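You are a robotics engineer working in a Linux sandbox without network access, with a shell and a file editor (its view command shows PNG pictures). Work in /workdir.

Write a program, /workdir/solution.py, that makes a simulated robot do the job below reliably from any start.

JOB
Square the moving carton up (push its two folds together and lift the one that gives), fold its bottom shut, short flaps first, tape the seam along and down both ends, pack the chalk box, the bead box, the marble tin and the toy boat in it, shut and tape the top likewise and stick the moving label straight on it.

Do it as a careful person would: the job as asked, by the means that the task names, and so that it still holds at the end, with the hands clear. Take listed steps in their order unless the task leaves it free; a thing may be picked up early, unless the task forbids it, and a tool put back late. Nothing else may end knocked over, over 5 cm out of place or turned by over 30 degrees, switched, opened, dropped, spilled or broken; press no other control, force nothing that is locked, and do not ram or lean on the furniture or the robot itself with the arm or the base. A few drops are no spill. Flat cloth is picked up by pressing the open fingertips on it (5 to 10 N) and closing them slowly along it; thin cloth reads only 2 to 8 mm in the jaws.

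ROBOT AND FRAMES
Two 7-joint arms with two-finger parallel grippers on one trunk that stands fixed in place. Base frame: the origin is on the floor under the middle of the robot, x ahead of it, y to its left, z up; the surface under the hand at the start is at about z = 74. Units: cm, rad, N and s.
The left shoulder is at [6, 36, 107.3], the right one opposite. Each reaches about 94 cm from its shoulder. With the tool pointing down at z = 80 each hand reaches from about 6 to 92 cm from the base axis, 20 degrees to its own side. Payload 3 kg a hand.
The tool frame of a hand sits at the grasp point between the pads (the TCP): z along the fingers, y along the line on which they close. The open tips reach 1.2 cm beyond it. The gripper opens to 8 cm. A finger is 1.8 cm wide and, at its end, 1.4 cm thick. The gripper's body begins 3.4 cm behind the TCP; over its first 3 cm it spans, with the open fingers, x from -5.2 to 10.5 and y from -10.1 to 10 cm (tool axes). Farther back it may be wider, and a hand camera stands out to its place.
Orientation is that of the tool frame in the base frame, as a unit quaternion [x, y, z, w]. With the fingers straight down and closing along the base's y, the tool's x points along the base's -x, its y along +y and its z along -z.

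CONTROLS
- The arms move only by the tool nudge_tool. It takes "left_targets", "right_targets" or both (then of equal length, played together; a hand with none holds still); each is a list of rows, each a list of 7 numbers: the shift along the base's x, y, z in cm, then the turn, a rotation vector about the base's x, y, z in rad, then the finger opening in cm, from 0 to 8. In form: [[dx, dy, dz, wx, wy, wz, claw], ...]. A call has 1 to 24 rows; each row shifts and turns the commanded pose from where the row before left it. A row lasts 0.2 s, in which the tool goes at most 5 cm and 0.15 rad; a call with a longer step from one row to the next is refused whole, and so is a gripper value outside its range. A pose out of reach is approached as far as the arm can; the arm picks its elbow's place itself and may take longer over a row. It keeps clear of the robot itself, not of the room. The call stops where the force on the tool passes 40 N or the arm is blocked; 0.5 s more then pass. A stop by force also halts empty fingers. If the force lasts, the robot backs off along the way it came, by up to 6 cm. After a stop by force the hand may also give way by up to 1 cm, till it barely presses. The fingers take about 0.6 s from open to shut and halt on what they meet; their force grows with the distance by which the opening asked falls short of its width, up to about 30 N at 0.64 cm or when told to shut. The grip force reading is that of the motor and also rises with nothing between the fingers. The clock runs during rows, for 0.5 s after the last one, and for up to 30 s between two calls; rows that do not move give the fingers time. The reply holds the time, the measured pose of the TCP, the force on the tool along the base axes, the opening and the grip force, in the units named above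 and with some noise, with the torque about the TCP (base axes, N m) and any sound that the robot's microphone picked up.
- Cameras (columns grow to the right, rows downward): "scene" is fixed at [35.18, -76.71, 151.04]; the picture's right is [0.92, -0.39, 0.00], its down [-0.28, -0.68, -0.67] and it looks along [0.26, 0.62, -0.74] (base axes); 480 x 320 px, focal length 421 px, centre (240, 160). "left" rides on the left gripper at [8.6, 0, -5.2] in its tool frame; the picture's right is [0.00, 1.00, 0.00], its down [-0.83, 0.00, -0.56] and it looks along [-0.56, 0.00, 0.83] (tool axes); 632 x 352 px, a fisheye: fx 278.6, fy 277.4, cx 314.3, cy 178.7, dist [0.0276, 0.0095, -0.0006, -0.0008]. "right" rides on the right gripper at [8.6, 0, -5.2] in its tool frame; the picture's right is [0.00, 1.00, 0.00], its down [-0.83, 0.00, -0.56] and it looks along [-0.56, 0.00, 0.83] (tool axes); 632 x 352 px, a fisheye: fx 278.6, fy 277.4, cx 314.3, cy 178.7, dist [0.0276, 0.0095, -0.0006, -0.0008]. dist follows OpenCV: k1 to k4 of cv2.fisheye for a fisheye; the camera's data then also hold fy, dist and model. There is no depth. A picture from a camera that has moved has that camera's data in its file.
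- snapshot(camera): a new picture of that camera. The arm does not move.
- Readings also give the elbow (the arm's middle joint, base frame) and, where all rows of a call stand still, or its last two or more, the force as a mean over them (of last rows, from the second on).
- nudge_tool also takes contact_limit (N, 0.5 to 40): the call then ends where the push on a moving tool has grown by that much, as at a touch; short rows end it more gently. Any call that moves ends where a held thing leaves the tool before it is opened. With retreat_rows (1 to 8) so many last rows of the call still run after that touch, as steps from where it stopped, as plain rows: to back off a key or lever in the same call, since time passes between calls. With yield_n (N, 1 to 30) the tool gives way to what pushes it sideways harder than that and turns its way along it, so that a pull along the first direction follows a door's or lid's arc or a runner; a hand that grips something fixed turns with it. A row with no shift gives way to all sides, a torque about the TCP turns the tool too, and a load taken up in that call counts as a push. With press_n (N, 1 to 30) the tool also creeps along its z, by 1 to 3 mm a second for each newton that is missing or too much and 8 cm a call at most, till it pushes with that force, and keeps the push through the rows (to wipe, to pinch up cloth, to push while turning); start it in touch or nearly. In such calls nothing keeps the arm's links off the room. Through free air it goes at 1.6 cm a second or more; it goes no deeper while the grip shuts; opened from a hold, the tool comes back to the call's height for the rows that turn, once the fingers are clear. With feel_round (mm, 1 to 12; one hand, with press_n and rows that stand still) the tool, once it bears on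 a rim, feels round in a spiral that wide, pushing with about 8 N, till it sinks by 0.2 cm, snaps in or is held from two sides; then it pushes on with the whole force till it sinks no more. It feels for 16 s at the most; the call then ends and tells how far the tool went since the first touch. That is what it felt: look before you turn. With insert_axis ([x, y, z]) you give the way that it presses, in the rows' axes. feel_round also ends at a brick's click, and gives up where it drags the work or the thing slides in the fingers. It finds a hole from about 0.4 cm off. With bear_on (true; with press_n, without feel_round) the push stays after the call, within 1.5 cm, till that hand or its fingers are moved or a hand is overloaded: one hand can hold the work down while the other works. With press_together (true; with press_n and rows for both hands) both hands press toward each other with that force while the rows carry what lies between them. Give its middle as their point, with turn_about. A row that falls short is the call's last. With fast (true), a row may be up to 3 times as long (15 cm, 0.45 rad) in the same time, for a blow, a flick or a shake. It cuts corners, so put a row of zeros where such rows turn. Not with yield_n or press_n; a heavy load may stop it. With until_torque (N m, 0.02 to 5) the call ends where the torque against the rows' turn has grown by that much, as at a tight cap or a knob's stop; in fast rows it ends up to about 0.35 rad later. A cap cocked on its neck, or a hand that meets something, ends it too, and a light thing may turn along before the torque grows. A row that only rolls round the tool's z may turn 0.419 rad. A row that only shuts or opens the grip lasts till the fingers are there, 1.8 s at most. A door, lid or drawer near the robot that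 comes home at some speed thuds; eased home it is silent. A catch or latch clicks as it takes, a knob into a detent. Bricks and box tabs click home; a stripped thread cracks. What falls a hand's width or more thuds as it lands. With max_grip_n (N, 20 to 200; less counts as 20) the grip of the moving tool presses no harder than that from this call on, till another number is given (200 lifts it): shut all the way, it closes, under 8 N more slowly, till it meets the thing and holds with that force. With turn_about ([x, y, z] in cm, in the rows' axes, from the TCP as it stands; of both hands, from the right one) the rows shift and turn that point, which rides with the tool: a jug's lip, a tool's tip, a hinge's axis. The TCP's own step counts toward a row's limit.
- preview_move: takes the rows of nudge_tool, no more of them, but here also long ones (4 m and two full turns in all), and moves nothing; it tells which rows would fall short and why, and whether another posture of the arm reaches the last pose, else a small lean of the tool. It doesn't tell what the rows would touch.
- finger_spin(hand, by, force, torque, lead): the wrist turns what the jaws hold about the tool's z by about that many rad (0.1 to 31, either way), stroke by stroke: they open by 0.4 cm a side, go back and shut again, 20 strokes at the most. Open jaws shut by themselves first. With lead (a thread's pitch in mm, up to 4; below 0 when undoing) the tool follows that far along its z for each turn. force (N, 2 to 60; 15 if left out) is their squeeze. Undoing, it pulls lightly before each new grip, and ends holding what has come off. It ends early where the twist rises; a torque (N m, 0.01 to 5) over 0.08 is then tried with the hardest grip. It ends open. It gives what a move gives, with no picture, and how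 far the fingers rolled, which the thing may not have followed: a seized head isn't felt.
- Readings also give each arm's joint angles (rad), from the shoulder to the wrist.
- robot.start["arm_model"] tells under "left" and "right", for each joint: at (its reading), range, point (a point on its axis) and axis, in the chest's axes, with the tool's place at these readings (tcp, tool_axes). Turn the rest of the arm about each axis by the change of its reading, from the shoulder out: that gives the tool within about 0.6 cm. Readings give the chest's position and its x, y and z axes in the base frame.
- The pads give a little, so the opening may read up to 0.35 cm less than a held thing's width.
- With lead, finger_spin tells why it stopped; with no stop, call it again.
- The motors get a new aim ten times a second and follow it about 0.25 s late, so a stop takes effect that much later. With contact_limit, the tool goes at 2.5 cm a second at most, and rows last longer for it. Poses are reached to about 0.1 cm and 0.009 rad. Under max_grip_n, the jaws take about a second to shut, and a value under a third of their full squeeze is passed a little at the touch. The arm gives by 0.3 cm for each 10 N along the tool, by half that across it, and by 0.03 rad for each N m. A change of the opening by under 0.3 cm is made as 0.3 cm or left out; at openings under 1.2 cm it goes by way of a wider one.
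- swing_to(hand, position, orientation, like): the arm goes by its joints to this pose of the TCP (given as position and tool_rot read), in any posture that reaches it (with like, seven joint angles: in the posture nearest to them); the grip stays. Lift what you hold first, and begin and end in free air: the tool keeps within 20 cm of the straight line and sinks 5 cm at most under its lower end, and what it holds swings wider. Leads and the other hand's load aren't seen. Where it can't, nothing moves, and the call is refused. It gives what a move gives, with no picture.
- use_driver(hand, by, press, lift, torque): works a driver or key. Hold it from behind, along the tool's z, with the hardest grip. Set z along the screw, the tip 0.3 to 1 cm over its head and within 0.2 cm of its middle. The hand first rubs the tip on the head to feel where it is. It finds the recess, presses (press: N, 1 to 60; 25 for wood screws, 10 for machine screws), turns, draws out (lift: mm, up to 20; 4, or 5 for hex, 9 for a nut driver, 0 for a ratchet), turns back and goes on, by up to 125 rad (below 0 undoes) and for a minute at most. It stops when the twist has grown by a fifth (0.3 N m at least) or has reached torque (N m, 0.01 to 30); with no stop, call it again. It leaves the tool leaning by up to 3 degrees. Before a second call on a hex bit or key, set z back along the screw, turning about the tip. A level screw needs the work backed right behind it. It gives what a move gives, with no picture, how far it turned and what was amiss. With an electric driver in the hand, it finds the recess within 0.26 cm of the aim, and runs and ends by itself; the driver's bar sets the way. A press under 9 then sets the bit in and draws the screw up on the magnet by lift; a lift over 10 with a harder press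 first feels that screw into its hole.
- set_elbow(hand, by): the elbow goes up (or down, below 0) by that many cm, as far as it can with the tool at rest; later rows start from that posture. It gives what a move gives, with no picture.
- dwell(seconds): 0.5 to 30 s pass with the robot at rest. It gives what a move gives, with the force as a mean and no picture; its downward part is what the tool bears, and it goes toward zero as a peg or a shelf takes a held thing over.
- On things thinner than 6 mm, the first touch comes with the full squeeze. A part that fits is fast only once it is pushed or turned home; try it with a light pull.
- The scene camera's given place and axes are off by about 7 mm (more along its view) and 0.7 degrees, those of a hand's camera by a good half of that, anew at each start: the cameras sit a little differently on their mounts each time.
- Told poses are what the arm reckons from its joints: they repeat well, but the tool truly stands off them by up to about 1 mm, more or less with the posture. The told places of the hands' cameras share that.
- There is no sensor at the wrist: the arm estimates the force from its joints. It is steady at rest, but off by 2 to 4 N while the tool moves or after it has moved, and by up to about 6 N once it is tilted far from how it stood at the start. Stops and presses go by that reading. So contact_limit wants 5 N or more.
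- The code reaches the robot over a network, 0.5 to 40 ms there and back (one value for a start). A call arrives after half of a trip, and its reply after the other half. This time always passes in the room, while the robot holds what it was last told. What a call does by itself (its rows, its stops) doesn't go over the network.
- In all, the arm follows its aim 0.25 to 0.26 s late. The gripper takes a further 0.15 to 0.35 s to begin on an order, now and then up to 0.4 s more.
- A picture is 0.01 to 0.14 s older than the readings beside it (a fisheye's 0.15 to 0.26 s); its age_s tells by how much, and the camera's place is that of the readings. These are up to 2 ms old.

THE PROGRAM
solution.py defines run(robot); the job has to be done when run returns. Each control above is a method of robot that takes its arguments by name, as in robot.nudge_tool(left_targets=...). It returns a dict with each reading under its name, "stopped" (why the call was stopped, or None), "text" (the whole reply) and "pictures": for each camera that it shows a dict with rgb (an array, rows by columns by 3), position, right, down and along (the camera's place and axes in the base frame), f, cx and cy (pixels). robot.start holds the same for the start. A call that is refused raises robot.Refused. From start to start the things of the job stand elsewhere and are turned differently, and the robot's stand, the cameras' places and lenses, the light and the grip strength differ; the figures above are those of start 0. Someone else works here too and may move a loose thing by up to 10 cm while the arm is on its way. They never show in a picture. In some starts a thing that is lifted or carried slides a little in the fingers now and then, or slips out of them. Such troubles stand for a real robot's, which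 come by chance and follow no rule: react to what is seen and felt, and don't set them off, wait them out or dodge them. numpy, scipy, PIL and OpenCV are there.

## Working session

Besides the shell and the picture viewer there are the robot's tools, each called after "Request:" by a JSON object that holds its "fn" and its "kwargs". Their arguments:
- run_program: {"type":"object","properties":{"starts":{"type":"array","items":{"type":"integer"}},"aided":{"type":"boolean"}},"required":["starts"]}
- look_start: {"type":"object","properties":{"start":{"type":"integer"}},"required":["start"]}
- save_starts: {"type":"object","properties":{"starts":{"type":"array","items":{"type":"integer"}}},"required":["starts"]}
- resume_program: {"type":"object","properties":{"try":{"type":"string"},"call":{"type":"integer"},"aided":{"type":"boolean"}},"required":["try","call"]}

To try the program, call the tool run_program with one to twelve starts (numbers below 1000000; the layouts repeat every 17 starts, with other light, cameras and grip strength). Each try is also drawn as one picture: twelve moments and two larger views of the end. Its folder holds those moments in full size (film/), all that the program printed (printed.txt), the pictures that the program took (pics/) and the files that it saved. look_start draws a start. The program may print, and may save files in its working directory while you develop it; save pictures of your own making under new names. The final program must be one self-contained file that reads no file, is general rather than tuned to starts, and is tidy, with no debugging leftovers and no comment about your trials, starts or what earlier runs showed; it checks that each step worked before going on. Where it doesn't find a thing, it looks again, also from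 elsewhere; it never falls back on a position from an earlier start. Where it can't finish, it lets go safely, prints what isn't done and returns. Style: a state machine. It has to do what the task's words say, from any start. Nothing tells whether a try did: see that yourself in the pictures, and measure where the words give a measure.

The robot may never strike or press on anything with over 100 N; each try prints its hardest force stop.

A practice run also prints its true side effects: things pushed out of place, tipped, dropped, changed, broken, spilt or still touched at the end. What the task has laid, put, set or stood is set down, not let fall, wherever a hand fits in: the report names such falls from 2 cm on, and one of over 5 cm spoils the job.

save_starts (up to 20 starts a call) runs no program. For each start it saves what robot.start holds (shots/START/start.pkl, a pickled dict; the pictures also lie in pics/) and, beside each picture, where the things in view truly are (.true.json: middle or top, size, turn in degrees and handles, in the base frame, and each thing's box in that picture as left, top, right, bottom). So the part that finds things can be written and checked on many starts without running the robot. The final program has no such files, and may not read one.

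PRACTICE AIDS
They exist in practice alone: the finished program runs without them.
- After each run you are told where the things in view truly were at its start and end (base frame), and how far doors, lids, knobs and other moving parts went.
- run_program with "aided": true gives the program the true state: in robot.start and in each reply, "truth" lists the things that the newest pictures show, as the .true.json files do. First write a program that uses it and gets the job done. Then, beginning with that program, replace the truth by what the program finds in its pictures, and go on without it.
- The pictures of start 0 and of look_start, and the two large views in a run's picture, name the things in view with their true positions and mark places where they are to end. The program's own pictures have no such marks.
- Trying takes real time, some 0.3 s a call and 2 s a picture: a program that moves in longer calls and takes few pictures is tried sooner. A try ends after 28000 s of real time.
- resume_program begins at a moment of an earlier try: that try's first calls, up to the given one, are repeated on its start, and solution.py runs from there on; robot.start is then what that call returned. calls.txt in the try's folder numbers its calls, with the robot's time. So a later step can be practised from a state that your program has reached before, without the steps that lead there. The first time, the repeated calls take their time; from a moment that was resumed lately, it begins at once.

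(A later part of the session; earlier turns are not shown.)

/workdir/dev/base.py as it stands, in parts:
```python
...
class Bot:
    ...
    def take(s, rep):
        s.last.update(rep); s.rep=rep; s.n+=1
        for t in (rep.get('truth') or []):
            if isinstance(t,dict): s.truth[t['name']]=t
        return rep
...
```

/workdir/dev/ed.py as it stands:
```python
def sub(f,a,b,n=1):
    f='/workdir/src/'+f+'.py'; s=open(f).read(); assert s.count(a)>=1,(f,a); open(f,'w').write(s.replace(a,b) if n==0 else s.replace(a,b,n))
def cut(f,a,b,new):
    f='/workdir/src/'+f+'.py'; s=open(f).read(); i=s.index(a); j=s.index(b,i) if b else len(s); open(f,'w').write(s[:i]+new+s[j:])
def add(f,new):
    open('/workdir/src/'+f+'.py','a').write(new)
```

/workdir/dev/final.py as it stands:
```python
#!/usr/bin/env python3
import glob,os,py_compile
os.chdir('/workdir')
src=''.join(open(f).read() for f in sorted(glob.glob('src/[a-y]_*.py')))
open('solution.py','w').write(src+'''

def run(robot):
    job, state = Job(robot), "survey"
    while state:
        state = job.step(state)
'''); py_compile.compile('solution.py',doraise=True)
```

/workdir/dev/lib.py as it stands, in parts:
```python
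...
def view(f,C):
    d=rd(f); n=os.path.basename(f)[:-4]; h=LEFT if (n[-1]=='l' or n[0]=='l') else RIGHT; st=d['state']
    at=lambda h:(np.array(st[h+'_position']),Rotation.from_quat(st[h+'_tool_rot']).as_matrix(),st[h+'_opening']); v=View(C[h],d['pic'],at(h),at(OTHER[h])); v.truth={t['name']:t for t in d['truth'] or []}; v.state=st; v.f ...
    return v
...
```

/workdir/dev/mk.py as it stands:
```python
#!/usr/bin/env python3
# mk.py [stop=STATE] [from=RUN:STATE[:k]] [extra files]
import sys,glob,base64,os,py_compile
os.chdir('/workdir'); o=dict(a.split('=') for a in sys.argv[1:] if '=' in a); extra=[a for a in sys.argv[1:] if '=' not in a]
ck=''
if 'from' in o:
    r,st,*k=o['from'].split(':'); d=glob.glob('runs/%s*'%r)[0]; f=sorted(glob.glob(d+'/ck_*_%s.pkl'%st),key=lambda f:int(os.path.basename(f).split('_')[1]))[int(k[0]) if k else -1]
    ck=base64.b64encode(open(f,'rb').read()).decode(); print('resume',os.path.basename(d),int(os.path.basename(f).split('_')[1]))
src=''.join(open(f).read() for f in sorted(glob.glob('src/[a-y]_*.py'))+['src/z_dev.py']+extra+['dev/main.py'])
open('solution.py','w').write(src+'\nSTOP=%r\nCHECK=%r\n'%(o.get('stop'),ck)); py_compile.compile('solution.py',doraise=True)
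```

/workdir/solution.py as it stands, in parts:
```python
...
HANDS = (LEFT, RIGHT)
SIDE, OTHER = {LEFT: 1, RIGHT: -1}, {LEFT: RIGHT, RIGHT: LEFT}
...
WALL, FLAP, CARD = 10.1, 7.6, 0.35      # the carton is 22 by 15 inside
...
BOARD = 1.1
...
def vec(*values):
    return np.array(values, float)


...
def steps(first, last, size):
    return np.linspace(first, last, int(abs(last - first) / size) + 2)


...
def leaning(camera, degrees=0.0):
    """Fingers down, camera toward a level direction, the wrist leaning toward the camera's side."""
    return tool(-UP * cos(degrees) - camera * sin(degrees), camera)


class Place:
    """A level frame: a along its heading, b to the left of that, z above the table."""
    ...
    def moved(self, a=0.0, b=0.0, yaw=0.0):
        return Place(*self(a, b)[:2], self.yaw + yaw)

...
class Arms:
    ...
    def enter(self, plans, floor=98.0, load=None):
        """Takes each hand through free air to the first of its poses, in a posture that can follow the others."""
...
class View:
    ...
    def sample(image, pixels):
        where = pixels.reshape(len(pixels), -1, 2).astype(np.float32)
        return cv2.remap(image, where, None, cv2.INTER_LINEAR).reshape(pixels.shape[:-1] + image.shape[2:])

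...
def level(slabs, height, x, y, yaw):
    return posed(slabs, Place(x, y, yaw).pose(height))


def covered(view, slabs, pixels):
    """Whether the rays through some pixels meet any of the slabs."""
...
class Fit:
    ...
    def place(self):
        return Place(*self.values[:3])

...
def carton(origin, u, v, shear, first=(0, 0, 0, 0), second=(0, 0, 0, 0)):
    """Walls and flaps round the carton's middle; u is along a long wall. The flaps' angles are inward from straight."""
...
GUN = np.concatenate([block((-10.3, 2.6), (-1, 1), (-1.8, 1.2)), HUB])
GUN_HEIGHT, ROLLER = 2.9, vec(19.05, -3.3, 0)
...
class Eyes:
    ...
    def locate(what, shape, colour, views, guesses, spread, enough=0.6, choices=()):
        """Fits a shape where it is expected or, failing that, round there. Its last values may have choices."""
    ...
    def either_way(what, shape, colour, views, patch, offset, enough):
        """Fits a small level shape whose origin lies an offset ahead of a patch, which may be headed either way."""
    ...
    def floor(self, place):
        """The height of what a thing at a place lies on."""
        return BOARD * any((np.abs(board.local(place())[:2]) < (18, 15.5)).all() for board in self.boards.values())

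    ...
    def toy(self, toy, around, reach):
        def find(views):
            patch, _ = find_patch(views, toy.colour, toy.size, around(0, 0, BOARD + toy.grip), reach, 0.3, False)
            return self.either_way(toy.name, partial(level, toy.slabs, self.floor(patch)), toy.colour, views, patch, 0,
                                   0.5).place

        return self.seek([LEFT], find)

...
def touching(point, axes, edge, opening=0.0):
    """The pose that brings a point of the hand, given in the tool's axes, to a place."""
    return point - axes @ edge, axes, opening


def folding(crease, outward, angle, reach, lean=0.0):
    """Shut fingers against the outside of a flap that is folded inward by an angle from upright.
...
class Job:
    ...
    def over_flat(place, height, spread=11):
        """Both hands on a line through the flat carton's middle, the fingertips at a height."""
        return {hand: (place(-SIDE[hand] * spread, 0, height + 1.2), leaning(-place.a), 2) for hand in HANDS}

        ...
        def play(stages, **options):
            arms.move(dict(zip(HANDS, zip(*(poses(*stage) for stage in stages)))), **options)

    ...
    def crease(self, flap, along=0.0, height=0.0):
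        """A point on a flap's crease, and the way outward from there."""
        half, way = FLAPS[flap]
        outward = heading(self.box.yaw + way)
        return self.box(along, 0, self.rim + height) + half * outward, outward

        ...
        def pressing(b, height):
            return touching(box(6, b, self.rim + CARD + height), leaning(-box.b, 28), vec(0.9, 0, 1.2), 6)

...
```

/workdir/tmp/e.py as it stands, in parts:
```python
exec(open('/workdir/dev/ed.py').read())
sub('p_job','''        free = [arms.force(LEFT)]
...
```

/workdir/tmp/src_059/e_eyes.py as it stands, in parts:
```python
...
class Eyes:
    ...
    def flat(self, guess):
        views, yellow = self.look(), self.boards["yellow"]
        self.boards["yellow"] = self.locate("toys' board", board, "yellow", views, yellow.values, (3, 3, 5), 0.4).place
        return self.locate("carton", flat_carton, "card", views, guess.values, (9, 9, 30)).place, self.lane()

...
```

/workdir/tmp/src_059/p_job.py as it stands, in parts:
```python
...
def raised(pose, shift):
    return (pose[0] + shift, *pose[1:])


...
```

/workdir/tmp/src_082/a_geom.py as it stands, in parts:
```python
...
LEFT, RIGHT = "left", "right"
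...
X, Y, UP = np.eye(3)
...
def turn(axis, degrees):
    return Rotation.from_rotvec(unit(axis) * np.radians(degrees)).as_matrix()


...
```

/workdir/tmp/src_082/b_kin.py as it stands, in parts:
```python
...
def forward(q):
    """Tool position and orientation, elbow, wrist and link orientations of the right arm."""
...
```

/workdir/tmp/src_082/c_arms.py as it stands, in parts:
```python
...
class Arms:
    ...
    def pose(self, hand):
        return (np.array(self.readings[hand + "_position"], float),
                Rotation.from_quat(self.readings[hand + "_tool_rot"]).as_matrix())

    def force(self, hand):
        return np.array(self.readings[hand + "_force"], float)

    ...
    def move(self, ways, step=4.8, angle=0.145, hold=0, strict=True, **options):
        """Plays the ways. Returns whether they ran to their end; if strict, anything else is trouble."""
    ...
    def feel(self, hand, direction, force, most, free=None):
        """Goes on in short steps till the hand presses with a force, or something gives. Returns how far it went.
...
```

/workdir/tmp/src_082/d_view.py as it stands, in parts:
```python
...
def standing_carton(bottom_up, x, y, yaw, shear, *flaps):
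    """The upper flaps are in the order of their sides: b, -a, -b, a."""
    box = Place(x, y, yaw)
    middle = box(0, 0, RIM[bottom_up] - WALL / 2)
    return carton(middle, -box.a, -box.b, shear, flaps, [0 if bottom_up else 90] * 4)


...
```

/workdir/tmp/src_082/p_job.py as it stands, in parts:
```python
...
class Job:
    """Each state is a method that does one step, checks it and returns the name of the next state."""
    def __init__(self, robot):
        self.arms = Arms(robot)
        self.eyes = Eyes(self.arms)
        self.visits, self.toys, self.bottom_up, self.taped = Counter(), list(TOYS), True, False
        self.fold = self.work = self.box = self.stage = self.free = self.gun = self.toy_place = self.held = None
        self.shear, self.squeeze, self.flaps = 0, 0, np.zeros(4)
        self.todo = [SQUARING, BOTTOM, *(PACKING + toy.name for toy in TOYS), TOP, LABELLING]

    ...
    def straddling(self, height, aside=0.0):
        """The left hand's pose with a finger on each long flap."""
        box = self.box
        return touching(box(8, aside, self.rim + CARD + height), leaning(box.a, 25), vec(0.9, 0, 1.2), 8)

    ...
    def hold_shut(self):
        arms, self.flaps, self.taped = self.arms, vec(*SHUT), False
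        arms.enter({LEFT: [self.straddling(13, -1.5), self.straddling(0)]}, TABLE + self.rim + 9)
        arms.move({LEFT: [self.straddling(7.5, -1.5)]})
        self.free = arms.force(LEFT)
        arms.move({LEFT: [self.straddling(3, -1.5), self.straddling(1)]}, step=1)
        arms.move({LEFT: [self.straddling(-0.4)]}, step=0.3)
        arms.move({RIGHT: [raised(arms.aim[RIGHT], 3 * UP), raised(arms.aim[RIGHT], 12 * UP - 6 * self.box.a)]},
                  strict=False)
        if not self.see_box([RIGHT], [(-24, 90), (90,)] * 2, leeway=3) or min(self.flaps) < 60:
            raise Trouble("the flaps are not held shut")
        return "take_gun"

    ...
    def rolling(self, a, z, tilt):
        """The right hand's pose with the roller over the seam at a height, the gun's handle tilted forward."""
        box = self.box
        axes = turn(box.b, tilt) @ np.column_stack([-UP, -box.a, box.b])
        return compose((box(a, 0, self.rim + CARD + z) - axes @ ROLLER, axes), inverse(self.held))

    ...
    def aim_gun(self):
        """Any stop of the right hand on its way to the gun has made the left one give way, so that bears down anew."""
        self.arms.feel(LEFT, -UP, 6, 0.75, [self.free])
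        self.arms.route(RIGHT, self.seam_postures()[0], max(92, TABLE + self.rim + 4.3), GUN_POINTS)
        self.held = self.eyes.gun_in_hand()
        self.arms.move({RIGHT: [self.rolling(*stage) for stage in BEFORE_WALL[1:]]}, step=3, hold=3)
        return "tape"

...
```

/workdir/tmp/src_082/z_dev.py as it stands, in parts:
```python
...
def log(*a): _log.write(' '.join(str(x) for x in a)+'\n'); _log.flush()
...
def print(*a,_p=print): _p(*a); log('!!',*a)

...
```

```bash
cd /workdir; python3 - <<'E'
exec(open('/workdir/dev/ed.py').read())
sub('p_job','''        self.free = arms.force(LEFT)
''','')
sub('p_job','''        arms.move({LEFT: [self.straddling(-0.4)]}, step=0.3)
''','''        arms.move({LEFT: [self.straddling(-0.4)]}, step=0.3, hold=1)
        self.bearing = arms.pose(LEFT)[0]
''')
sub('p_job','''        self.arms.feel(LEFT, -UP, 6, 0.75, [self.free])
''','''        self.arms.move({LEFT: [raised(self.arms.aim[LEFT], self.bearing - self.arms.pose(LEFT)[0])]}, step=0.3)
''')
sub('p_job','self.stage = self.free = self.gun','self.stage = self.bearing = self.gun')
E
sed -i 's/self\.bearing/self.holding_down/g' src/p_job.py; grep -n "holding_down" src/p_job.py; W=200 dev/seg.sh 078 317 tape 2 1 | cut -c1-150; W=200 dev/seg.sh 077 307 tape 2 1 | tail -22| cut -c1-150
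```

```text
83:        self.fold = self.work = self.box = self.stage = self.holding_down = self.gun = self.toy_place = self.held = None
422:        self.holding_down = arms.pose(LEFT)[0]
477:        self.arms.move({LEFT: [raised(self.arms.aim[LEFT], self.holding_down - self.arms.pose(LEFT)[0])]}, step=0.3)
== tape 434 571s
#435 572s R[71.6 -36.2 91.7] F[1.7 -1.5 -2.3] o2.2 
#436 573s R[71.5 -35.9 91.6] F[1.5 -1.4 -3.7] o2.2 
#437 574s R[71.3 -35.7 91.7] F[2.5 -1.5 -4.6] o2.2 
#438 575s R[71.2 -35.6 91.7] F[1.7 -3.5 -1.8] o2.2 
#439 576s R[71.2 -35.5 91.7] F[2.8 -5.3 -2.0] o2.2 
#440 578s R[71.1 -35.4 91.7] F[4.8 -6.1 -0.8] o2.2 
#441 580s R[72.1 -37.1 93.5] F[0.3 -0.3 -3.4] o2.2 heard: rip
#442 581s sw R[71.0 -35.1 97.5] F[0.7 -0.8 -3.0] o2.2 
#443 583s sw R[69.4 -32.2 100.9] F[1.1 -1.7 -2.6] o2.2 
#444 584s sw R[67.5 -28.7 103.5] F[1.6 0.0 -3.1] o2.2 
#445 586s sw R[65.3 -24.8 105.3] F[0.8 1.6 -4.0] o2.2 
#446 587s sw R[63.0 -20.7 106.1] F[2.3 0.1 -4.7] o2.2 
#447 588s R[63.0 -20.7 105.9] F[1.8 -1.4 -4.2] o2.2 
#448 589s R[63.0 -20.6 105.8] F[1.3 -1.1 -3.9] o2.2 
#449 590s R[62.9 -20.7 105.4] F[1.2 -1.3 -2.9] o2.2 
#450 591s R[63.0 -20.7 105.2] F[0.8 -2.6 -0.2] o2.2 
#451 592s R[63.0 -20.7 105.0] F[0.7 -1.8 -0.4] o2.2 
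#452 594s R[62.9 -20.7 105.0] F[0.7 -2.3 5.3] o2.2 heard: rip
#453 597s R[57.8 -11.5 105.0] F[2.0 -0.1 6.0] o2.2 heard: rip, rip
#454 600s L[63.0 1.7 89.2] F[-2.1 -1.7 0.0] o6.0 
#455 605s R[49.9 2.6 104.5] F[-0.1 -1.0 2.4] o2.2 heard: rip, rip, rip
#456 608s R[42.0 16.8 91.0] F[-1.4 -0.1 -4.0] o2.2 
#457 609s L[60.1 -2.2 87.2] F[-2.8 -0.1 0.6] o6.0 
#458 611s L[60.2 -2.2 85.9] F[-4.5 -0.3 9.0] o6.0 
#459 613s R[42.2 16.6 91.0] F[-0.1 0.5 -3.8] o2.2 
#460 614s R[42.3 16.4 91.0] F[-3.2 -0.4 -3.1] o2.2 
#461 615s R[42.3 16.2 91.0] F[-1.8 0.1 -5.1] o2.2 
#462 616s R[42.5 15.9 91.0] F[-2.2 2.1 -4.1] o2.2 
#463 617s R[42.5 15.8 91.0] F[-2.5 4.2 -4.6] o2.2 
#464 618s R[42.5 15.8 89.9] F[-3.9 4.5 -2.9] o2.2 
#465 620s R[42.5 15.8 88.9] F[-3.7 4.9 -3.9] o2.2 
#466 621s R[42.5 15.8 88.0] F[-2.9 4.7 -5.2] o2.2 
#467 625s R[48.1 5.7 99.0] F[-3.1 3.9 -4.4] o2.2 heard: snap
#468 626s R[46.6 8.7 99.0] F[-1.3 -1.6 -2.8] o2.2 
#469 628s L[65.0 16.4 96.2] F[-2.2 -0.7 0.2] o6.0 R[46.6 8.8 111.3] F[0.2 0.3 -5.0] o2.2 
#470 630s R[57.3 -10.5 113.3] F[0.4 -0.7 -2.9] o2.2 
#442 571s R[50.4 17.9 91.0] F[2.5 1.6 -0.4] o2.2 
#443 573s L[67.0 -2.5 87.6] F[-0.5 -0.5 -0.6] o6.0 
#444 575s L[67.1 -2.5 86.0] F[-1.5 -0.8 0.1] o6.0 
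#445 576s R[50.5 17.7 91.0] F[1.4 2.9 -2.5] o2.2 
#446 578s R[50.6 17.4 91.0] F[0.8 2.5 -1.1] o2.2 
#447 579s R[50.8 17.2 91.0] F[1.0 2.0 -0.1] o2.2 
#448 580s R[50.8 17.1 91.0] F[0.5 5.2 -1.1] o2.2 
#449 581s R[50.9 16.8 91.0] F[-0.5 4.4 -1.5] o2.2 
#450 582s R[51.0 16.5 91.0] F[-0.6 5.4 -0.3] o2.2 
#451 583s R[51.1 16.3 91.0] F[-0.5 4.7 0.1] o2.2 
#452 584s R[51.1 16.3 89.9] F[0.0 3.3 1.3] o2.2 
#453 586s R[51.3 16.1 89.9] F[0.6 3.7 -0.3] o2.2 
#454 587s R[51.4 15.9 89.9] F[0.9 3.4 -0.6] o2.2 
#455 588s R[51.5 15.6 89.9] F[0.7 4.1 -0.8] o2.2 
#456 589s R[51.5 15.6 88.9] F[-1.6 1.8 -0.7] o2.2 
#457 590s R[51.6 15.4 88.9] F[0.2 4.4 -2.2] o2.2 
#458 591s R[51.7 15.2 88.9] F[-1.9 5.2 -0.4] o2.2 
#459 592s R[51.7 15.1 87.9] F[0.5 1.8 -0.1] o2.2 
#460 596s R[56.6 4.7 99.2] F[0.0 4.0 -1.8] o2.2 heard: snap
#461 598s R[55.1 7.8 99.1] F[0.9 -0.3 -1.8] o2.2 
#462 599s L[73.2 15.8 96.5] F[-1.0 -1.8 0.0] o6.0 R[55.1 7.8 111.5] F[0.6 0.7 -2.2] o2.2 
#463 602s R[63.8 -10.6 113.5] F[2.1 0.0 -1.6] o2.2 
```

```bash
cd /workdir; python3 - <<'E'
exec(open('/workdir/dev/ed.py').read())
sub('p_job','''        """The right hand's pose with the roller over the seam at a height, the gun's handle tilted forward."""
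        box = self.box
        axes = turn(box.b, tilt) @ np.column_stack([-UP, -box.a, box.b])
''','''        """The right hand's pose with the roller over the seam and parallel to the end walls, the handle tilted forward."""
        box = self.box
        axes = turn(UP, self.shear - 90) @ turn(box.b, tilt) @ np.column_stack([-UP, -box.a, box.b])
''')
E
cat > tmp/x_hold.py <<'E'
def _ag(self,_o=Job.aim_gun):
    if self.holding_down is None: self.holding_down=self.arms.pose(LEFT)[0]
    log('shear',self.shear)
    return _o(self)
Job.aim_gun=_ag
E
python3 dev/mk.py from=078_start317:aim_gun:2 stop=return_gun tmp/x_hold.py
python3 - <<'E'
exec(open('/workdir/dev/lib.py').read())
s=standing_carton(False,0,0,0,87,90,90,90,90)
print(s[3][1], s[9][1], turn(UP,87-90)@Y*15)
E
grep -A3 "== hold_shut" runs/078_start317/log.txt | head -3 | cut -c1-80; grep -B3 "== take_gun" runs/078_start317/log.txt | cut -c1-150
```

```text
resume 078_start317 510
[ -0.8 -15.   -0. ] [ 0.8 15.   0. ] [ 0.8 15.   0. ]
== hold_shut 137 180s
#139 183s L[55.2 -2.7 106.5] F[-0.9 2.1 0.4] o8.0 q[-0.74 0.89 1.60 2.05 -1.04 0
#140 184s L[55.1 -2.7 100.9] F[-1.3 1.6 2.3] o8.0 q[-0.70 0.92 1.49 2.09 -1.14 0
   fit [57.5 -10.0 121.6 87.3 88.6 86.4 88.2 84.6] 0.95
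   fit [57.5 -10.0 121.6 87.3 88.3 86.1 88.5 84.7] 0.95
   A bbf=87 bw=93 fbf=87 ftf=3 lbf=90 lw=87 rbf=90 ([51.1, -13.6, 86.6], -59.0, 90) [57.6, -9.6, 91.1]
== take_gun 146 192s
--
   fit [57.5 -10.6 119.1 93.0 86.8 84.6 88.6 85.9] 0.95
   fit [57.5 -10.6 119.2 93.0 86.9 84.6 88.9 85.4] 0.95
   A bbf=90 btf=85 bw=92 ftf=86 lbf=90 ltf=90 lw=88 rtf=90 rw=88 ([64.3, -6.4, 79.2], -61.0, 90) [57.6, -10.1, 74.8]
== take_gun 415 547s
--
   fit [57.7 -10.4 119.2 92.9 87.7 86.2 88.7 85.8] 0.93
   fit [57.7 -10.4 119.3 92.8 90.2 86.1 88.5 85.8] 0.93
   A bbf=90 btf=90 bw=93 ftf=90 lbf=90 ltf=90 lw=87 rtf=90 rw=87 ([64.4, -6.5, 79.2], -61.0, 90) [57.7, -10.2, 74.8]
== take_gun 495 659s
```

```bash
cd /workdir; python3 dev/mk.py from=078_start317:aim_gun:1 stop=return_gun tmp/x_hold.py
```

```text
resume 078_start317 430
```

Request:
{"fn": "resume_program", "kwargs": {"try": "078_start317", "call": 430, "aided": true}}

```text
start 317: the program ran to its end; ended at 633 s after 43 calls; force stops 0; side effects: tape gun is still touched; picture: runs/083_start317/film.png
truly, at the start (base frame, cm): moving carton middle [61.1, -1.2, 74.2], turned -90.0 degrees; chalk box middle [52.5, 17.3, 76.4], turned -3.0 degrees; moving carton inside top [56.6, -1.1, 81.8], turned -90.0 degrees; bead box middle [73.5, 26.0, 76.8], turned -3.0 degrees; marble tin middle [63.3, 25.6, 76.8], turned -90.0 degrees; toy boat middle [68.1, 17.0, 77.0], turned -4.0 degrees; moving label middle [68.7, -52.1, 82.6], turned -93.0 degrees; small yellow play board middle [62.0, 27.0, 74.5], turned -90.0 degrees; red tape gun middle [62.3, -35.4, 78.0], turned -3.0 degrees; moving carton left bottom flap middle [52.6, 2.4, 74.8], turned to 0.0 degrees (shut 90.0, open 0.0); moving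 carton back wall middle [61.0, -16.2, 75.1], turned to 178.0 degrees (shut 90.0, open 0.0); moving carton back bottom flap middle [52.1, -16.1, 75.1], turned to 0.0 degrees (shut 90.0, open 0.0); moving carton back top flap middle [69.9, -16.2, 75.1], turned to 0.0 degrees (shut 90.0, open 0.0); moving carton left wall middle [61.1, 2.3, 74.8], turned to 2.0 degrees (shut 90.0, open 0.0); small brown play board middle [62.1, -44.0, 74.5], turned -93.0 degrees; moving carton front bottom flap middle [52.2, -1.1, 74.2], turned to 0.0 degrees (shut 90.0, open 0.0)
truly, at the end (base frame, cm): moving carton middle [64.4, -6.5, 79.2], turned -61.0 degrees; chalk box middle [58.8, -10.5, 75.6], turned -150.0 degrees; moving carton inside top [57.7, -10.2, 74.8], turned -61.0 degrees; bead box middle [53.5, -4.7, 76.4], turned 28.0 degrees; marble tin middle [60.6, -17.6, 76.5], turned -109.0 degrees; toy boat middle [58.7, -9.9, 78.9], turned 29.0 degrees; moving label middle [68.7, -52.1, 82.6], turned -93.0 degrees; red tape gun middle [58.6, -12.9, 108.7], turned -71.0 degrees; small yellow play board middle [62.2, 29.5, 74.5], turned -93.0 degrees; moving carton left top flap middle [54.4, -4.0, 83.9], turned to 89.9 degrees (shut 90.0, open 0.0); moving carton left wall middle [52.4, -0.8, 79.2], turned to 87.4 degrees (shut 90.0, open 0.0); moving carton front top flap middle [61.1, -8.4, 84.3], turned to 90.3 degrees (shut 90.0, open 0.0); moving carton back top flap middle [54.7, -12.7, 84.3], turned to 90.2 degrees (shut 90.0, open 0.0); moving carton right top flap middle [61.3, -17.0, 83.9], turned to 90.0 degrees (shut 90.0, open 0.0); moving carton left bottom flap middle [54.4, -4.0, 74.5], turned to 89.7 degrees (shut 90.0, open 0.0); moving carton front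 bottom flap middle [61.1, -8.4, 74.2], turned to 90.0 degrees (shut 90.0, open 0.0)
truly, parts that move: moving carton left bottom flap turns from 90 (shut) to 0 (open) degrees: 0 at the start, -1.4 to 95.9 on the way, 89.7 at the end; moving carton back wall turns from 90 (shut) to 0 (open) degrees: 178 at the start, 72.8 to 178 on the way, 92.6 at the end; moving carton back bottom flap turns from 90 (shut) to 0 (open) degrees: 0 at the start, -26.8 to 90.3 on the way, 90 at the end; moving carton back top flap turns from 90 (shut) to 0 (open) degrees: 0 at the start, -126.4 to 90.3 on the way, 90.2 at the end; moving carton left wall turns from 90 (shut) to 0 (open) degrees: 2 at the start, 2 to 107.2 on the way, 87.4 at the end; moving carton front bottom flap turns from 90 (shut) to 0 (open) degrees: 0 at the start, -29.7 to 90.3 on the way, 90 at the end; moving carton front top flap turns from 90 (shut) to 0 (open) degrees: 0 at the start, -122.3 to 90.3 on the way, 90.3 at the end; moving carton left top flap turns from 90 (shut) to 0 (open) degrees: 0 at the start, -123.2 to 99.2 on the way, 89.9 at the end
```

```bash
cd /workdir; cut -c1-250 runs/083_start317/log.txt | sed 's/ q\[[^]]*\]//g' | tail -44
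```

```text
   fit [0.1 -0.2 3.5] 0.37
   fit [0.2 -0.1 3.3] 0.40
   gun err centre [0.2 0.3 -0.2] handle [-0.1 0.0 -0.2]
#435 571s R[72.4 -36.0 91.6] F[-0.6 0.2 -2.9] o2.2 
== tape 435 571s
#436 572s R[72.3 -35.8 91.6] F[1.1 0.3 -2.7] o2.2 
#437 574s R[72.2 -35.6 91.7] F[1.3 -0.6 -1.7] o2.2 
#438 575s R[72.0 -35.4 91.7] F[-0.2 -0.6 -2.8] o2.2 
#439 576s R[72.0 -35.2 91.7] F[0.3 -0.5 -2.7] o2.2 
#440 577s R[71.9 -35.1 91.7] F[2.0 -2.8 -0.7] o2.2 
#441 578s R[71.8 -35.0 91.7] F[2.8 -5.0 -1.5] o2.2 heard: rip
#442 580s R[72.9 -36.6 93.5] F[0.9 0.3 -2.7] o2.2 heard: rip
#443 582s sw R[71.7 -34.6 97.4] F[1.0 -0.7 -4.2] o2.2 
#444 583s sw R[70.0 -31.9 100.9] F[-0.7 -1.6 -4.0] o2.2 
#445 585s sw R[67.9 -28.5 103.5] F[1.7 -0.8 -3.3] o2.2 
#446 586s sw R[65.5 -24.8 105.3] F[2.4 -0.7 -3.7] o2.2 
#447 588s sw R[63.0 -20.6 106.1] F[1.6 0.4 -3.6] o2.2 
#448 589s R[63.0 -20.6 106.0] F[2.9 -1.3 -3.6] o2.2 
#449 590s R[63.1 -20.7 105.7] F[0.9 -1.0 -3.8] o2.2 
#450 591s R[63.1 -20.6 105.4] F[-0.1 -0.1 -2.8] o2.2 
#451 592s R[63.1 -20.6 105.2] F[-0.3 1.0 -1.5] o2.2 
#452 593s R[63.0 -20.6 105.0] F[0.7 1.1 0.5] o2.2 
#453 594s R[63.0 -20.6 104.9] F[1.0 -0.1 4.2] o2.2 
#454 596s R[63.0 -20.7 104.9] F[1.6 0.1 11.9] o2.2 
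#455 599s R[57.9 -11.6 105.0] F[1.4 -1.6 10.8] o2.2 heard: rip, rip
#456 602s L[63.0 1.6 89.2] F[-2.5 -1.1 0.5] o6.0 heard: rip
#457 606s R[49.8 2.4 104.4] F[2.2 -2.3 7.5] o2.2 heard: rip, rip, rip
#458 610s R[41.3 16.2 90.9] F[-0.3 -0.4 -3.7] o2.2 
#459 611s L[60.2 -2.3 87.2] F[-0.2 -1.5 -0.3] o6.0 
#460 613s L[60.2 -2.2 85.9] F[-4.5 2.4 8.4] o6.0 
#461 614s R[41.4 16.1 91.0] F[0.0 0.5 -4.0] o2.2 
#462 616s R[41.5 15.9 91.0] F[-0.9 0.1 -4.3] o2.2 
#463 617s R[41.7 15.6 91.0] F[0.2 2.0 -4.3] o2.2 
#464 618s R[41.7 15.4 91.0] F[-0.4 1.7 -5.3] o2.2 
#465 619s R[41.8 15.3 91.0] F[-1.7 3.7 -4.9] o2.2 heard: rip
#466 620s R[41.8 15.2 91.0] F[-3.4 4.8 -5.8] o2.2 
#467 622s R[41.8 15.2 89.9] F[-3.9 4.5 -3.8] o2.2 heard: rip
#468 623s R[41.8 15.2 89.0] F[-4.4 4.1 -2.4] o2.2 
#469 624s R[41.7 15.2 88.0] F[-3.6 3.3 -3.5] o2.2 heard: rip
#470 628s R[47.9 5.4 99.0] F[-2.3 4.7 -4.3] o2.2 heard: snap
#471 629s R[46.4 8.3 98.9] F[-2.1 -1.1 -4.8] o2.2 
#472 631s L[65.0 16.5 96.2] F[-1.1 -2.5 2.2] o6.0 R[46.4 8.4 111.3] F[1.2 -0.7 -3.5] o2.2 
#473 633s R[57.4 -10.7 113.3] F[0.1 0.4 -3.8] o2.2 
== return_gun 473 633s
```

```bash
cd /workdir; awk 'length>120{print FILENAME":"FNR": "$0}' src/[a-y]_*.py
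```

```text
src/c_arms.py:129:             if room[i] > min(0.05, room.max() - 0.1) and all(q is None or np.linalg.norm(q - choices[i]) > 0.9 for q in found):
src/c_arms.py:146:         for hand in plans:      # early stops leave the reckoned aim a little off the robot's own, which shows in free air
src/e_eyes.py:74:         rim = np.array([(17.5 * a, 15 * b) for s in np.linspace(-1, 1, 40) for t in (-1, 1) for a, b in ((s, t), (t, s))])
src/e_eyes.py:119:                 self.boards["yellow"] = self.locate("toys' board", board, "yellow", views, [self.boards["yellow"].values],
src/e_eyes.py:157:             gun = self.either_way("tape gun", partial(level, GUN, BOARD + GUN_HEIGHT), "red", views, handle, 3.9, 0.6).place
src/e_eyes.py:188:         inside, free = covered(view, level(toy.slabs, self.floor(place), *place.values), pixels), view.sample(view.free, pixels)
src/p_job.py:13:     Their inner edge is at a reach from the crease. It must not slide toward the flap's end: that drags the carton along.
src/p_job.py:145:         arms.enter({hand: [raised(pose, farther)] for hand, pose in self.over_flat(Place(flat.x - 3, flat.y, -90), 30, 17).items()})
src/p_job.py:219:             play([(10, 0.8), (15, 0.55), (25, 0.35), (35, 0.2), (44, 0.1), (35, 0), (25, 0), (14, -0.3), (12, -0.8)], step=0.8)
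src/p_job.py:222:         play([(angle, 0.15, 2.4, np.interp(angle, [seat + 18, 52 + seat / 4], [0, 1])) for angle in steps(seat + 13, 75, 6)], step=0.9)
src/p_job.py:289:         box, shear, _ = self.eyes.box(free, True, [(*self.box.values, self.shear + more, *self.flaps) for more in (0, 5)])
src/p_job.py:293:         arms.move({hand: [raised(pose, 6 * UP + 1.2 * SIDE[hand] * box.a), pose] for hand, pose in take.items()}, step=3)
src/p_job.py:393:             return folding(*self.crease(flap[hand], 6.5 * SIDE[hand]), angle, np.interp(angle, [0, 60, 100], [6.9, 6, 5.6]),
src/p_job.py:460:         """The right hand's pose with the roller over the seam and parallel to the end walls, the handle tilted forward."""
src/p_job.py:501:         arms.move({LEFT: [self.straddling(4), raised(self.straddling(4), 4 * box.a - 5 * box.b), raised(pressing(-11, 3), 2 * box.a)]})
src/p_job.py:607:         ways = [place.moved(yaw=yaw) for yaw in (0, 180)] if oblong else [Place(place.x, place.y, yaw) for yaw in (45, 90, 135)]
src/p_job.py:672:         return touching(spot(a, 0, self.rim + CARD + height), leaning(spot.a, lean), vec(0.9 * (lean > 0), 0, 1.2), opening)
```

```bash
cd /workdir; cp -r src tmp/src_083; python3 - <<'E'
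exec(open('/workdir/dev/ed.py').read())
sub('c_arms','''            if room[i] > min(0.05, room.max() - 0.1) and all(q is None or np.linalg.norm(q - choices[i]) > 0.9 for q in found):
''','''            unlike = all(q is None or np.linalg.norm(q - choices[i]) > 0.9 for q in found)
            if unlike and room[i] > min(0.05, room.max() - 0.1):
''')
sub('c_arms','''        for hand in plans:      # early stops leave the reckoned aim a little off the robot's own, which shows in free air
''','''        # Early stops leave the reckoned aim a little off the robot's own, which shows in free air.
        for hand in plans:
''')
sub('e_eyes','''        rim = np.array([(17.5 * a, 15 * b) for s in np.linspace(-1, 1, 40) for t in (-1, 1) for a, b in ((s, t), (t, s))])
''','''        rim = [(17.5 * a, 15 * b) for s in np.linspace(-1, 1, 40) for t in (-1, 1) for a, b in ((s, t), (t, s))]
''')
sub('e_eyes','''                self.boards["yellow"] = self.locate("toys' board", board, "yellow", views, [self.boards["yellow"].values],
                                                    (3, 3, 5), 0.4).place
''','''                self.boards["yellow"] = self.locate("toys' board", board, "yellow", views,
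                                                    [self.boards["yellow"].values], (3, 3, 5), 0.4).place
''')
sub('e_eyes','''            gun = self.either_way("tape gun", partial(level, GUN, BOARD + GUN_HEIGHT), "red", views, handle, 3.9, 0.6).place
''','''            on_board = partial(level, GUN, BOARD + GUN_HEIGHT)
            gun = self.either_way("tape gun", on_board, "red", views, handle, 3.9, 0.6).place
''')
sub('e_eyes','''        inside, free = covered(view, level(toy.slabs, self.floor(place), *place.values), pixels), view.sample(view.free, pixels)
''','''        inside = covered(view, level(toy.slabs, self.floor(place), *place.values), pixels)
        free = view.sample(view.free, pixels)
''')
sub('p_job','''    Their inner edge is at a reach from the crease. It must not slide toward the flap's end: that drags the carton along.
''','''    Their inner edge is at a reach from the crease. It must not slide toward the flap's end, which drags the carton.
''')
sub('p_job','''        arms.enter({hand: [raised(pose, farther)] for hand, pose in self.over_flat(Place(flat.x - 3, flat.y, -90), 30, 17).items()})
''','''        turned = self.over_flat(Place(flat.x - 3, flat.y, -90), 30, 17)
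        arms.enter({hand: [raised(turned[hand], farther)] for hand in HANDS})
''')
sub('p_job','''            play([(10, 0.8), (15, 0.55), (25, 0.35), (35, 0.2), (44, 0.1), (35, 0), (25, 0), (14, -0.3), (12, -0.8)], step=0.8)
''','''            play([(10, 0.8), (15, 0.55), (25, 0.35), (35, 0.2), (44, 0.1),
                  (35, 0), (25, 0), (14, -0.3), (12, -0.8)], step=0.8)
''')
sub('p_job','''        play([(angle, 0.15, 2.4, np.interp(angle, [seat + 18, 52 + seat / 4], [0, 1])) for angle in steps(seat + 13, 75, 6)], step=0.9)
''','''        play([(angle, 0.15, 2.4, np.interp(angle, [seat + 18, 52 + seat / 4], [0, 1]))
              for angle in steps(seat + 13, 75, 6)], step=0.9)
''')
sub('p_job','''        box, shear, _ = self.eyes.box(free, True, [(*self.box.values, self.shear + more, *self.flaps) for more in (0, 5)])
''','''        guesses = [(*self.box.values, self.shear + more, *self.flaps) for more in (0, 5)]
        box, shear, _ = self.eyes.box(free, True, guesses)
''')
sub('p_job','''        arms.move({hand: [raised(pose, 6 * UP + 1.2 * SIDE[hand] * box.a), pose] for hand, pose in take.items()}, step=3)
''','''        arms.move({hand: [raised(take[hand], 6 * UP + 1.2 * SIDE[hand] * box.a), take[hand]] for hand in free}, step=3)
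''')
sub('p_job','''            return folding(*self.crease(flap[hand], 6.5 * SIDE[hand]), angle, np.interp(angle, [0, 60, 100], [6.9, 6, 5.6]),
                           np.interp(angle, [0, 60], [0, 28]))
''','''            return folding(*self.crease(flap[hand], 6.5 * SIDE[hand]), angle,
                           np.interp(angle, [0, 60, 100], [6.9, 6, 5.6]), np.interp(angle, [0, 60], [0, 28]))
''')
sub('p_job','''        """The right hand's pose with the roller over the seam and parallel to the end walls, the handle tilted forward."""
''','''        """The right hand's pose with the roller over the seam, parallel to the end walls, and the handle tilted."""
''')
sub('p_job','''        arms.move({LEFT: [self.straddling(4), raised(self.straddling(4), 4 * box.a - 5 * box.b), raised(pressing(-11, 3), 2 * box.a)]})
''','''        arms.move({LEFT: [self.straddling(4), raised(self.straddling(4), 4 * box.a - 5 * box.b),
                          raised(pressing(-11, 3), 2 * box.a)]})
''')
sub('p_job','''        ways = [place.moved(yaw=yaw) for yaw in (0, 180)] if oblong else [Place(place.x, place.y, yaw) for yaw in (45, 90, 135)]
''','''        ways = [Place(place.x, place.y, yaw) for yaw in ((place.yaw, place.yaw + 180) if oblong else (45, 90, 135))]
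''')
sub('p_job','''        return touching(spot(a, 0, self.rim + CARD + height), leaning(spot.a, lean), vec(0.9 * (lean > 0), 0, 1.2), opening)
''','''        edge = vec(0.9 * (lean > 0), 0, 1.2)
        return touching(spot(a, 0, self.rim + CARD + height), leaning(spot.a, lean), edge, opening)
''')
sub('p_job','''        self.fold = self.work = self.box = self.stage = self.holding_down = self.gun = self.toy_place = self.held = None
        self.shear, self.squeeze, self.flaps = 0, 0, np.zeros(4)
''','''        self.fold = self.box = self.work = None         # the lying carton, the standing one, and where that belongs
        self.shear, self.flaps = 0, np.zeros(4)         # the angle between its walls, and those of its upper flaps
        self.stage, self.squeeze = None, 0              # how it is clamped between the hands
        self.holding_down = None                        # where the left hand holds its flaps shut
        self.gun = self.toy_place = None                # where the tape gun and the last toy were taken from
        self.held = None                                # the gun's or the label's pose in the right hand
''')
E
awk 'length>120{print FILENAME":"FNR": "$0}' src/[a-y]_*.py; python3 dev/final.py; python3 dev/names.py solution.py; python3 - <<'E'
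import re
s=open('/workdir/solution.py').read()
print(len(s.splitlines()), [ (m.start(), s[m.start()-60:m.end()+40]) for m in re.finditer(r'\n{4,}',s)])
print([s[m.start()-50:m.end()] for m in re.finditer(r'[^\n]\n\n# -----',s)])
E
```

```text
undefined set()
no attr set()
unused {'run', 'row'}
1786 [(21225, 'urn self.call("snapshot", camera=camera)["pictures"][camera]\n\n\n\n\n# --------------------------------------')]
[]
```

```bash
cd /workdir; python3 - <<'E'
import re
for f in ('src/b_kin.py','src/c_arms.py'):
    s=open(f).read(); print(repr(s[:30]),repr(s[-60:]))
s=open('src/c_arms.py').read(); open('src/c_arms.py','w').write(s.rstrip('\n')+'\n')
E
python3 dev/final.py; grep -n "^# ------" solution.py; grep -c "" solution.py; python3 - <<'E'
import re
s=open('/workdir/solution.py').read()
print([s[m.start()-30:m.end()+20] for m in re.finditer(r'\n{4,}',s)], [s[m.start()-50:m.end()] for m in re.finditer(r'[^\n]\n\n?# -----',s)])
E
grep -n "open(\|pickle\|truth\|import os\|print(" solution.py; cat dev/ends.py
```

```text
'# ----------------------------' 'ore[node]\n    return [path[i] for i in range(len(poses))]\n\n\n'
'# ----------------------------' ' self.call("snapshot", camera=camera)["pictures"][camera]\n\n\n'
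33:# ---------------------------------------------------------------- geometry
150:# ---------------------------------------------------------------- arm kinematics (the left arm mirrors the right)
279:# ---------------------------------------------------------------- moving the arms
474:# ---------------------------------------------------------------- pictures
605:# ---------------------------------------------------------------- fitting shapes to outlines
759:# ---------------------------------------------------------------- the shapes of the things
819:# ---------------------------------------------------------------- finding things
1036:# ---------------------------------------------------------------- the job
1784
[] []
1131:            print("In %s: %s" % (state, trouble))
1344:    def check_open(self):
1590:            print("No tape is seen on the carton's " + " and ".join(bare))
1761:            print("The label does not lie straight on the top")
1777:        print("Not done: " + ", ".join(self.todo))
"""ends.py RUN state : the carton as both cameras last saw it in a state, cropped"""
exec(open('/workdir/dev/lib.py').read())
run,state=sys.argv[1:3]; ims=[]
for d in sorted(glob.glob('runs/%s_start*'%run)):
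    vs=list(visits(os.path.basename(d),state))
    k=int(sys.argv[3]) if len(sys.argv)>3 else -1
    if not vs: continue
    j,views=vs[k]; rim=RIM[j.before['bottom_up']]+CARD; row=[]
    L,R=[[v for v in views if v.hand==h][0] for h in HANDS]; res=12; B=j.box
    def patch(v,P): return v.sample(v.raw,v.project(P))
    b=np.arange(8.5,-8.5,-1/res)[:,None,None]
    z=np.arange(-7,0,1/res)[None,:,None]; a=np.arange(-11.35,11.35,1/res)[None,:,None]
    row=[patch(R,B(-11.35,0,rim)+b*B.b+z*UP),patch(R,B(0,0,rim)+b*B.b+a[:,:a.shape[1]//2]*B.a),patch(L,B(0,0,rim)+b*B.b+a[:,a.shape[1]//2:]*B.a),patch(L,B(11.35,0,rim)+b*B.b+z[:,::-1]*UP)]
    im=np.concatenate(row,1).astype(np.float32); im=np.clip(im*150/np.median(im[...,0]),0,255).astype(np.uint8); cv2.putText(im,d[-2:],(2,14),0,.5,(255,0,0),2); ims.append(im)
show(ims,3,1)
```

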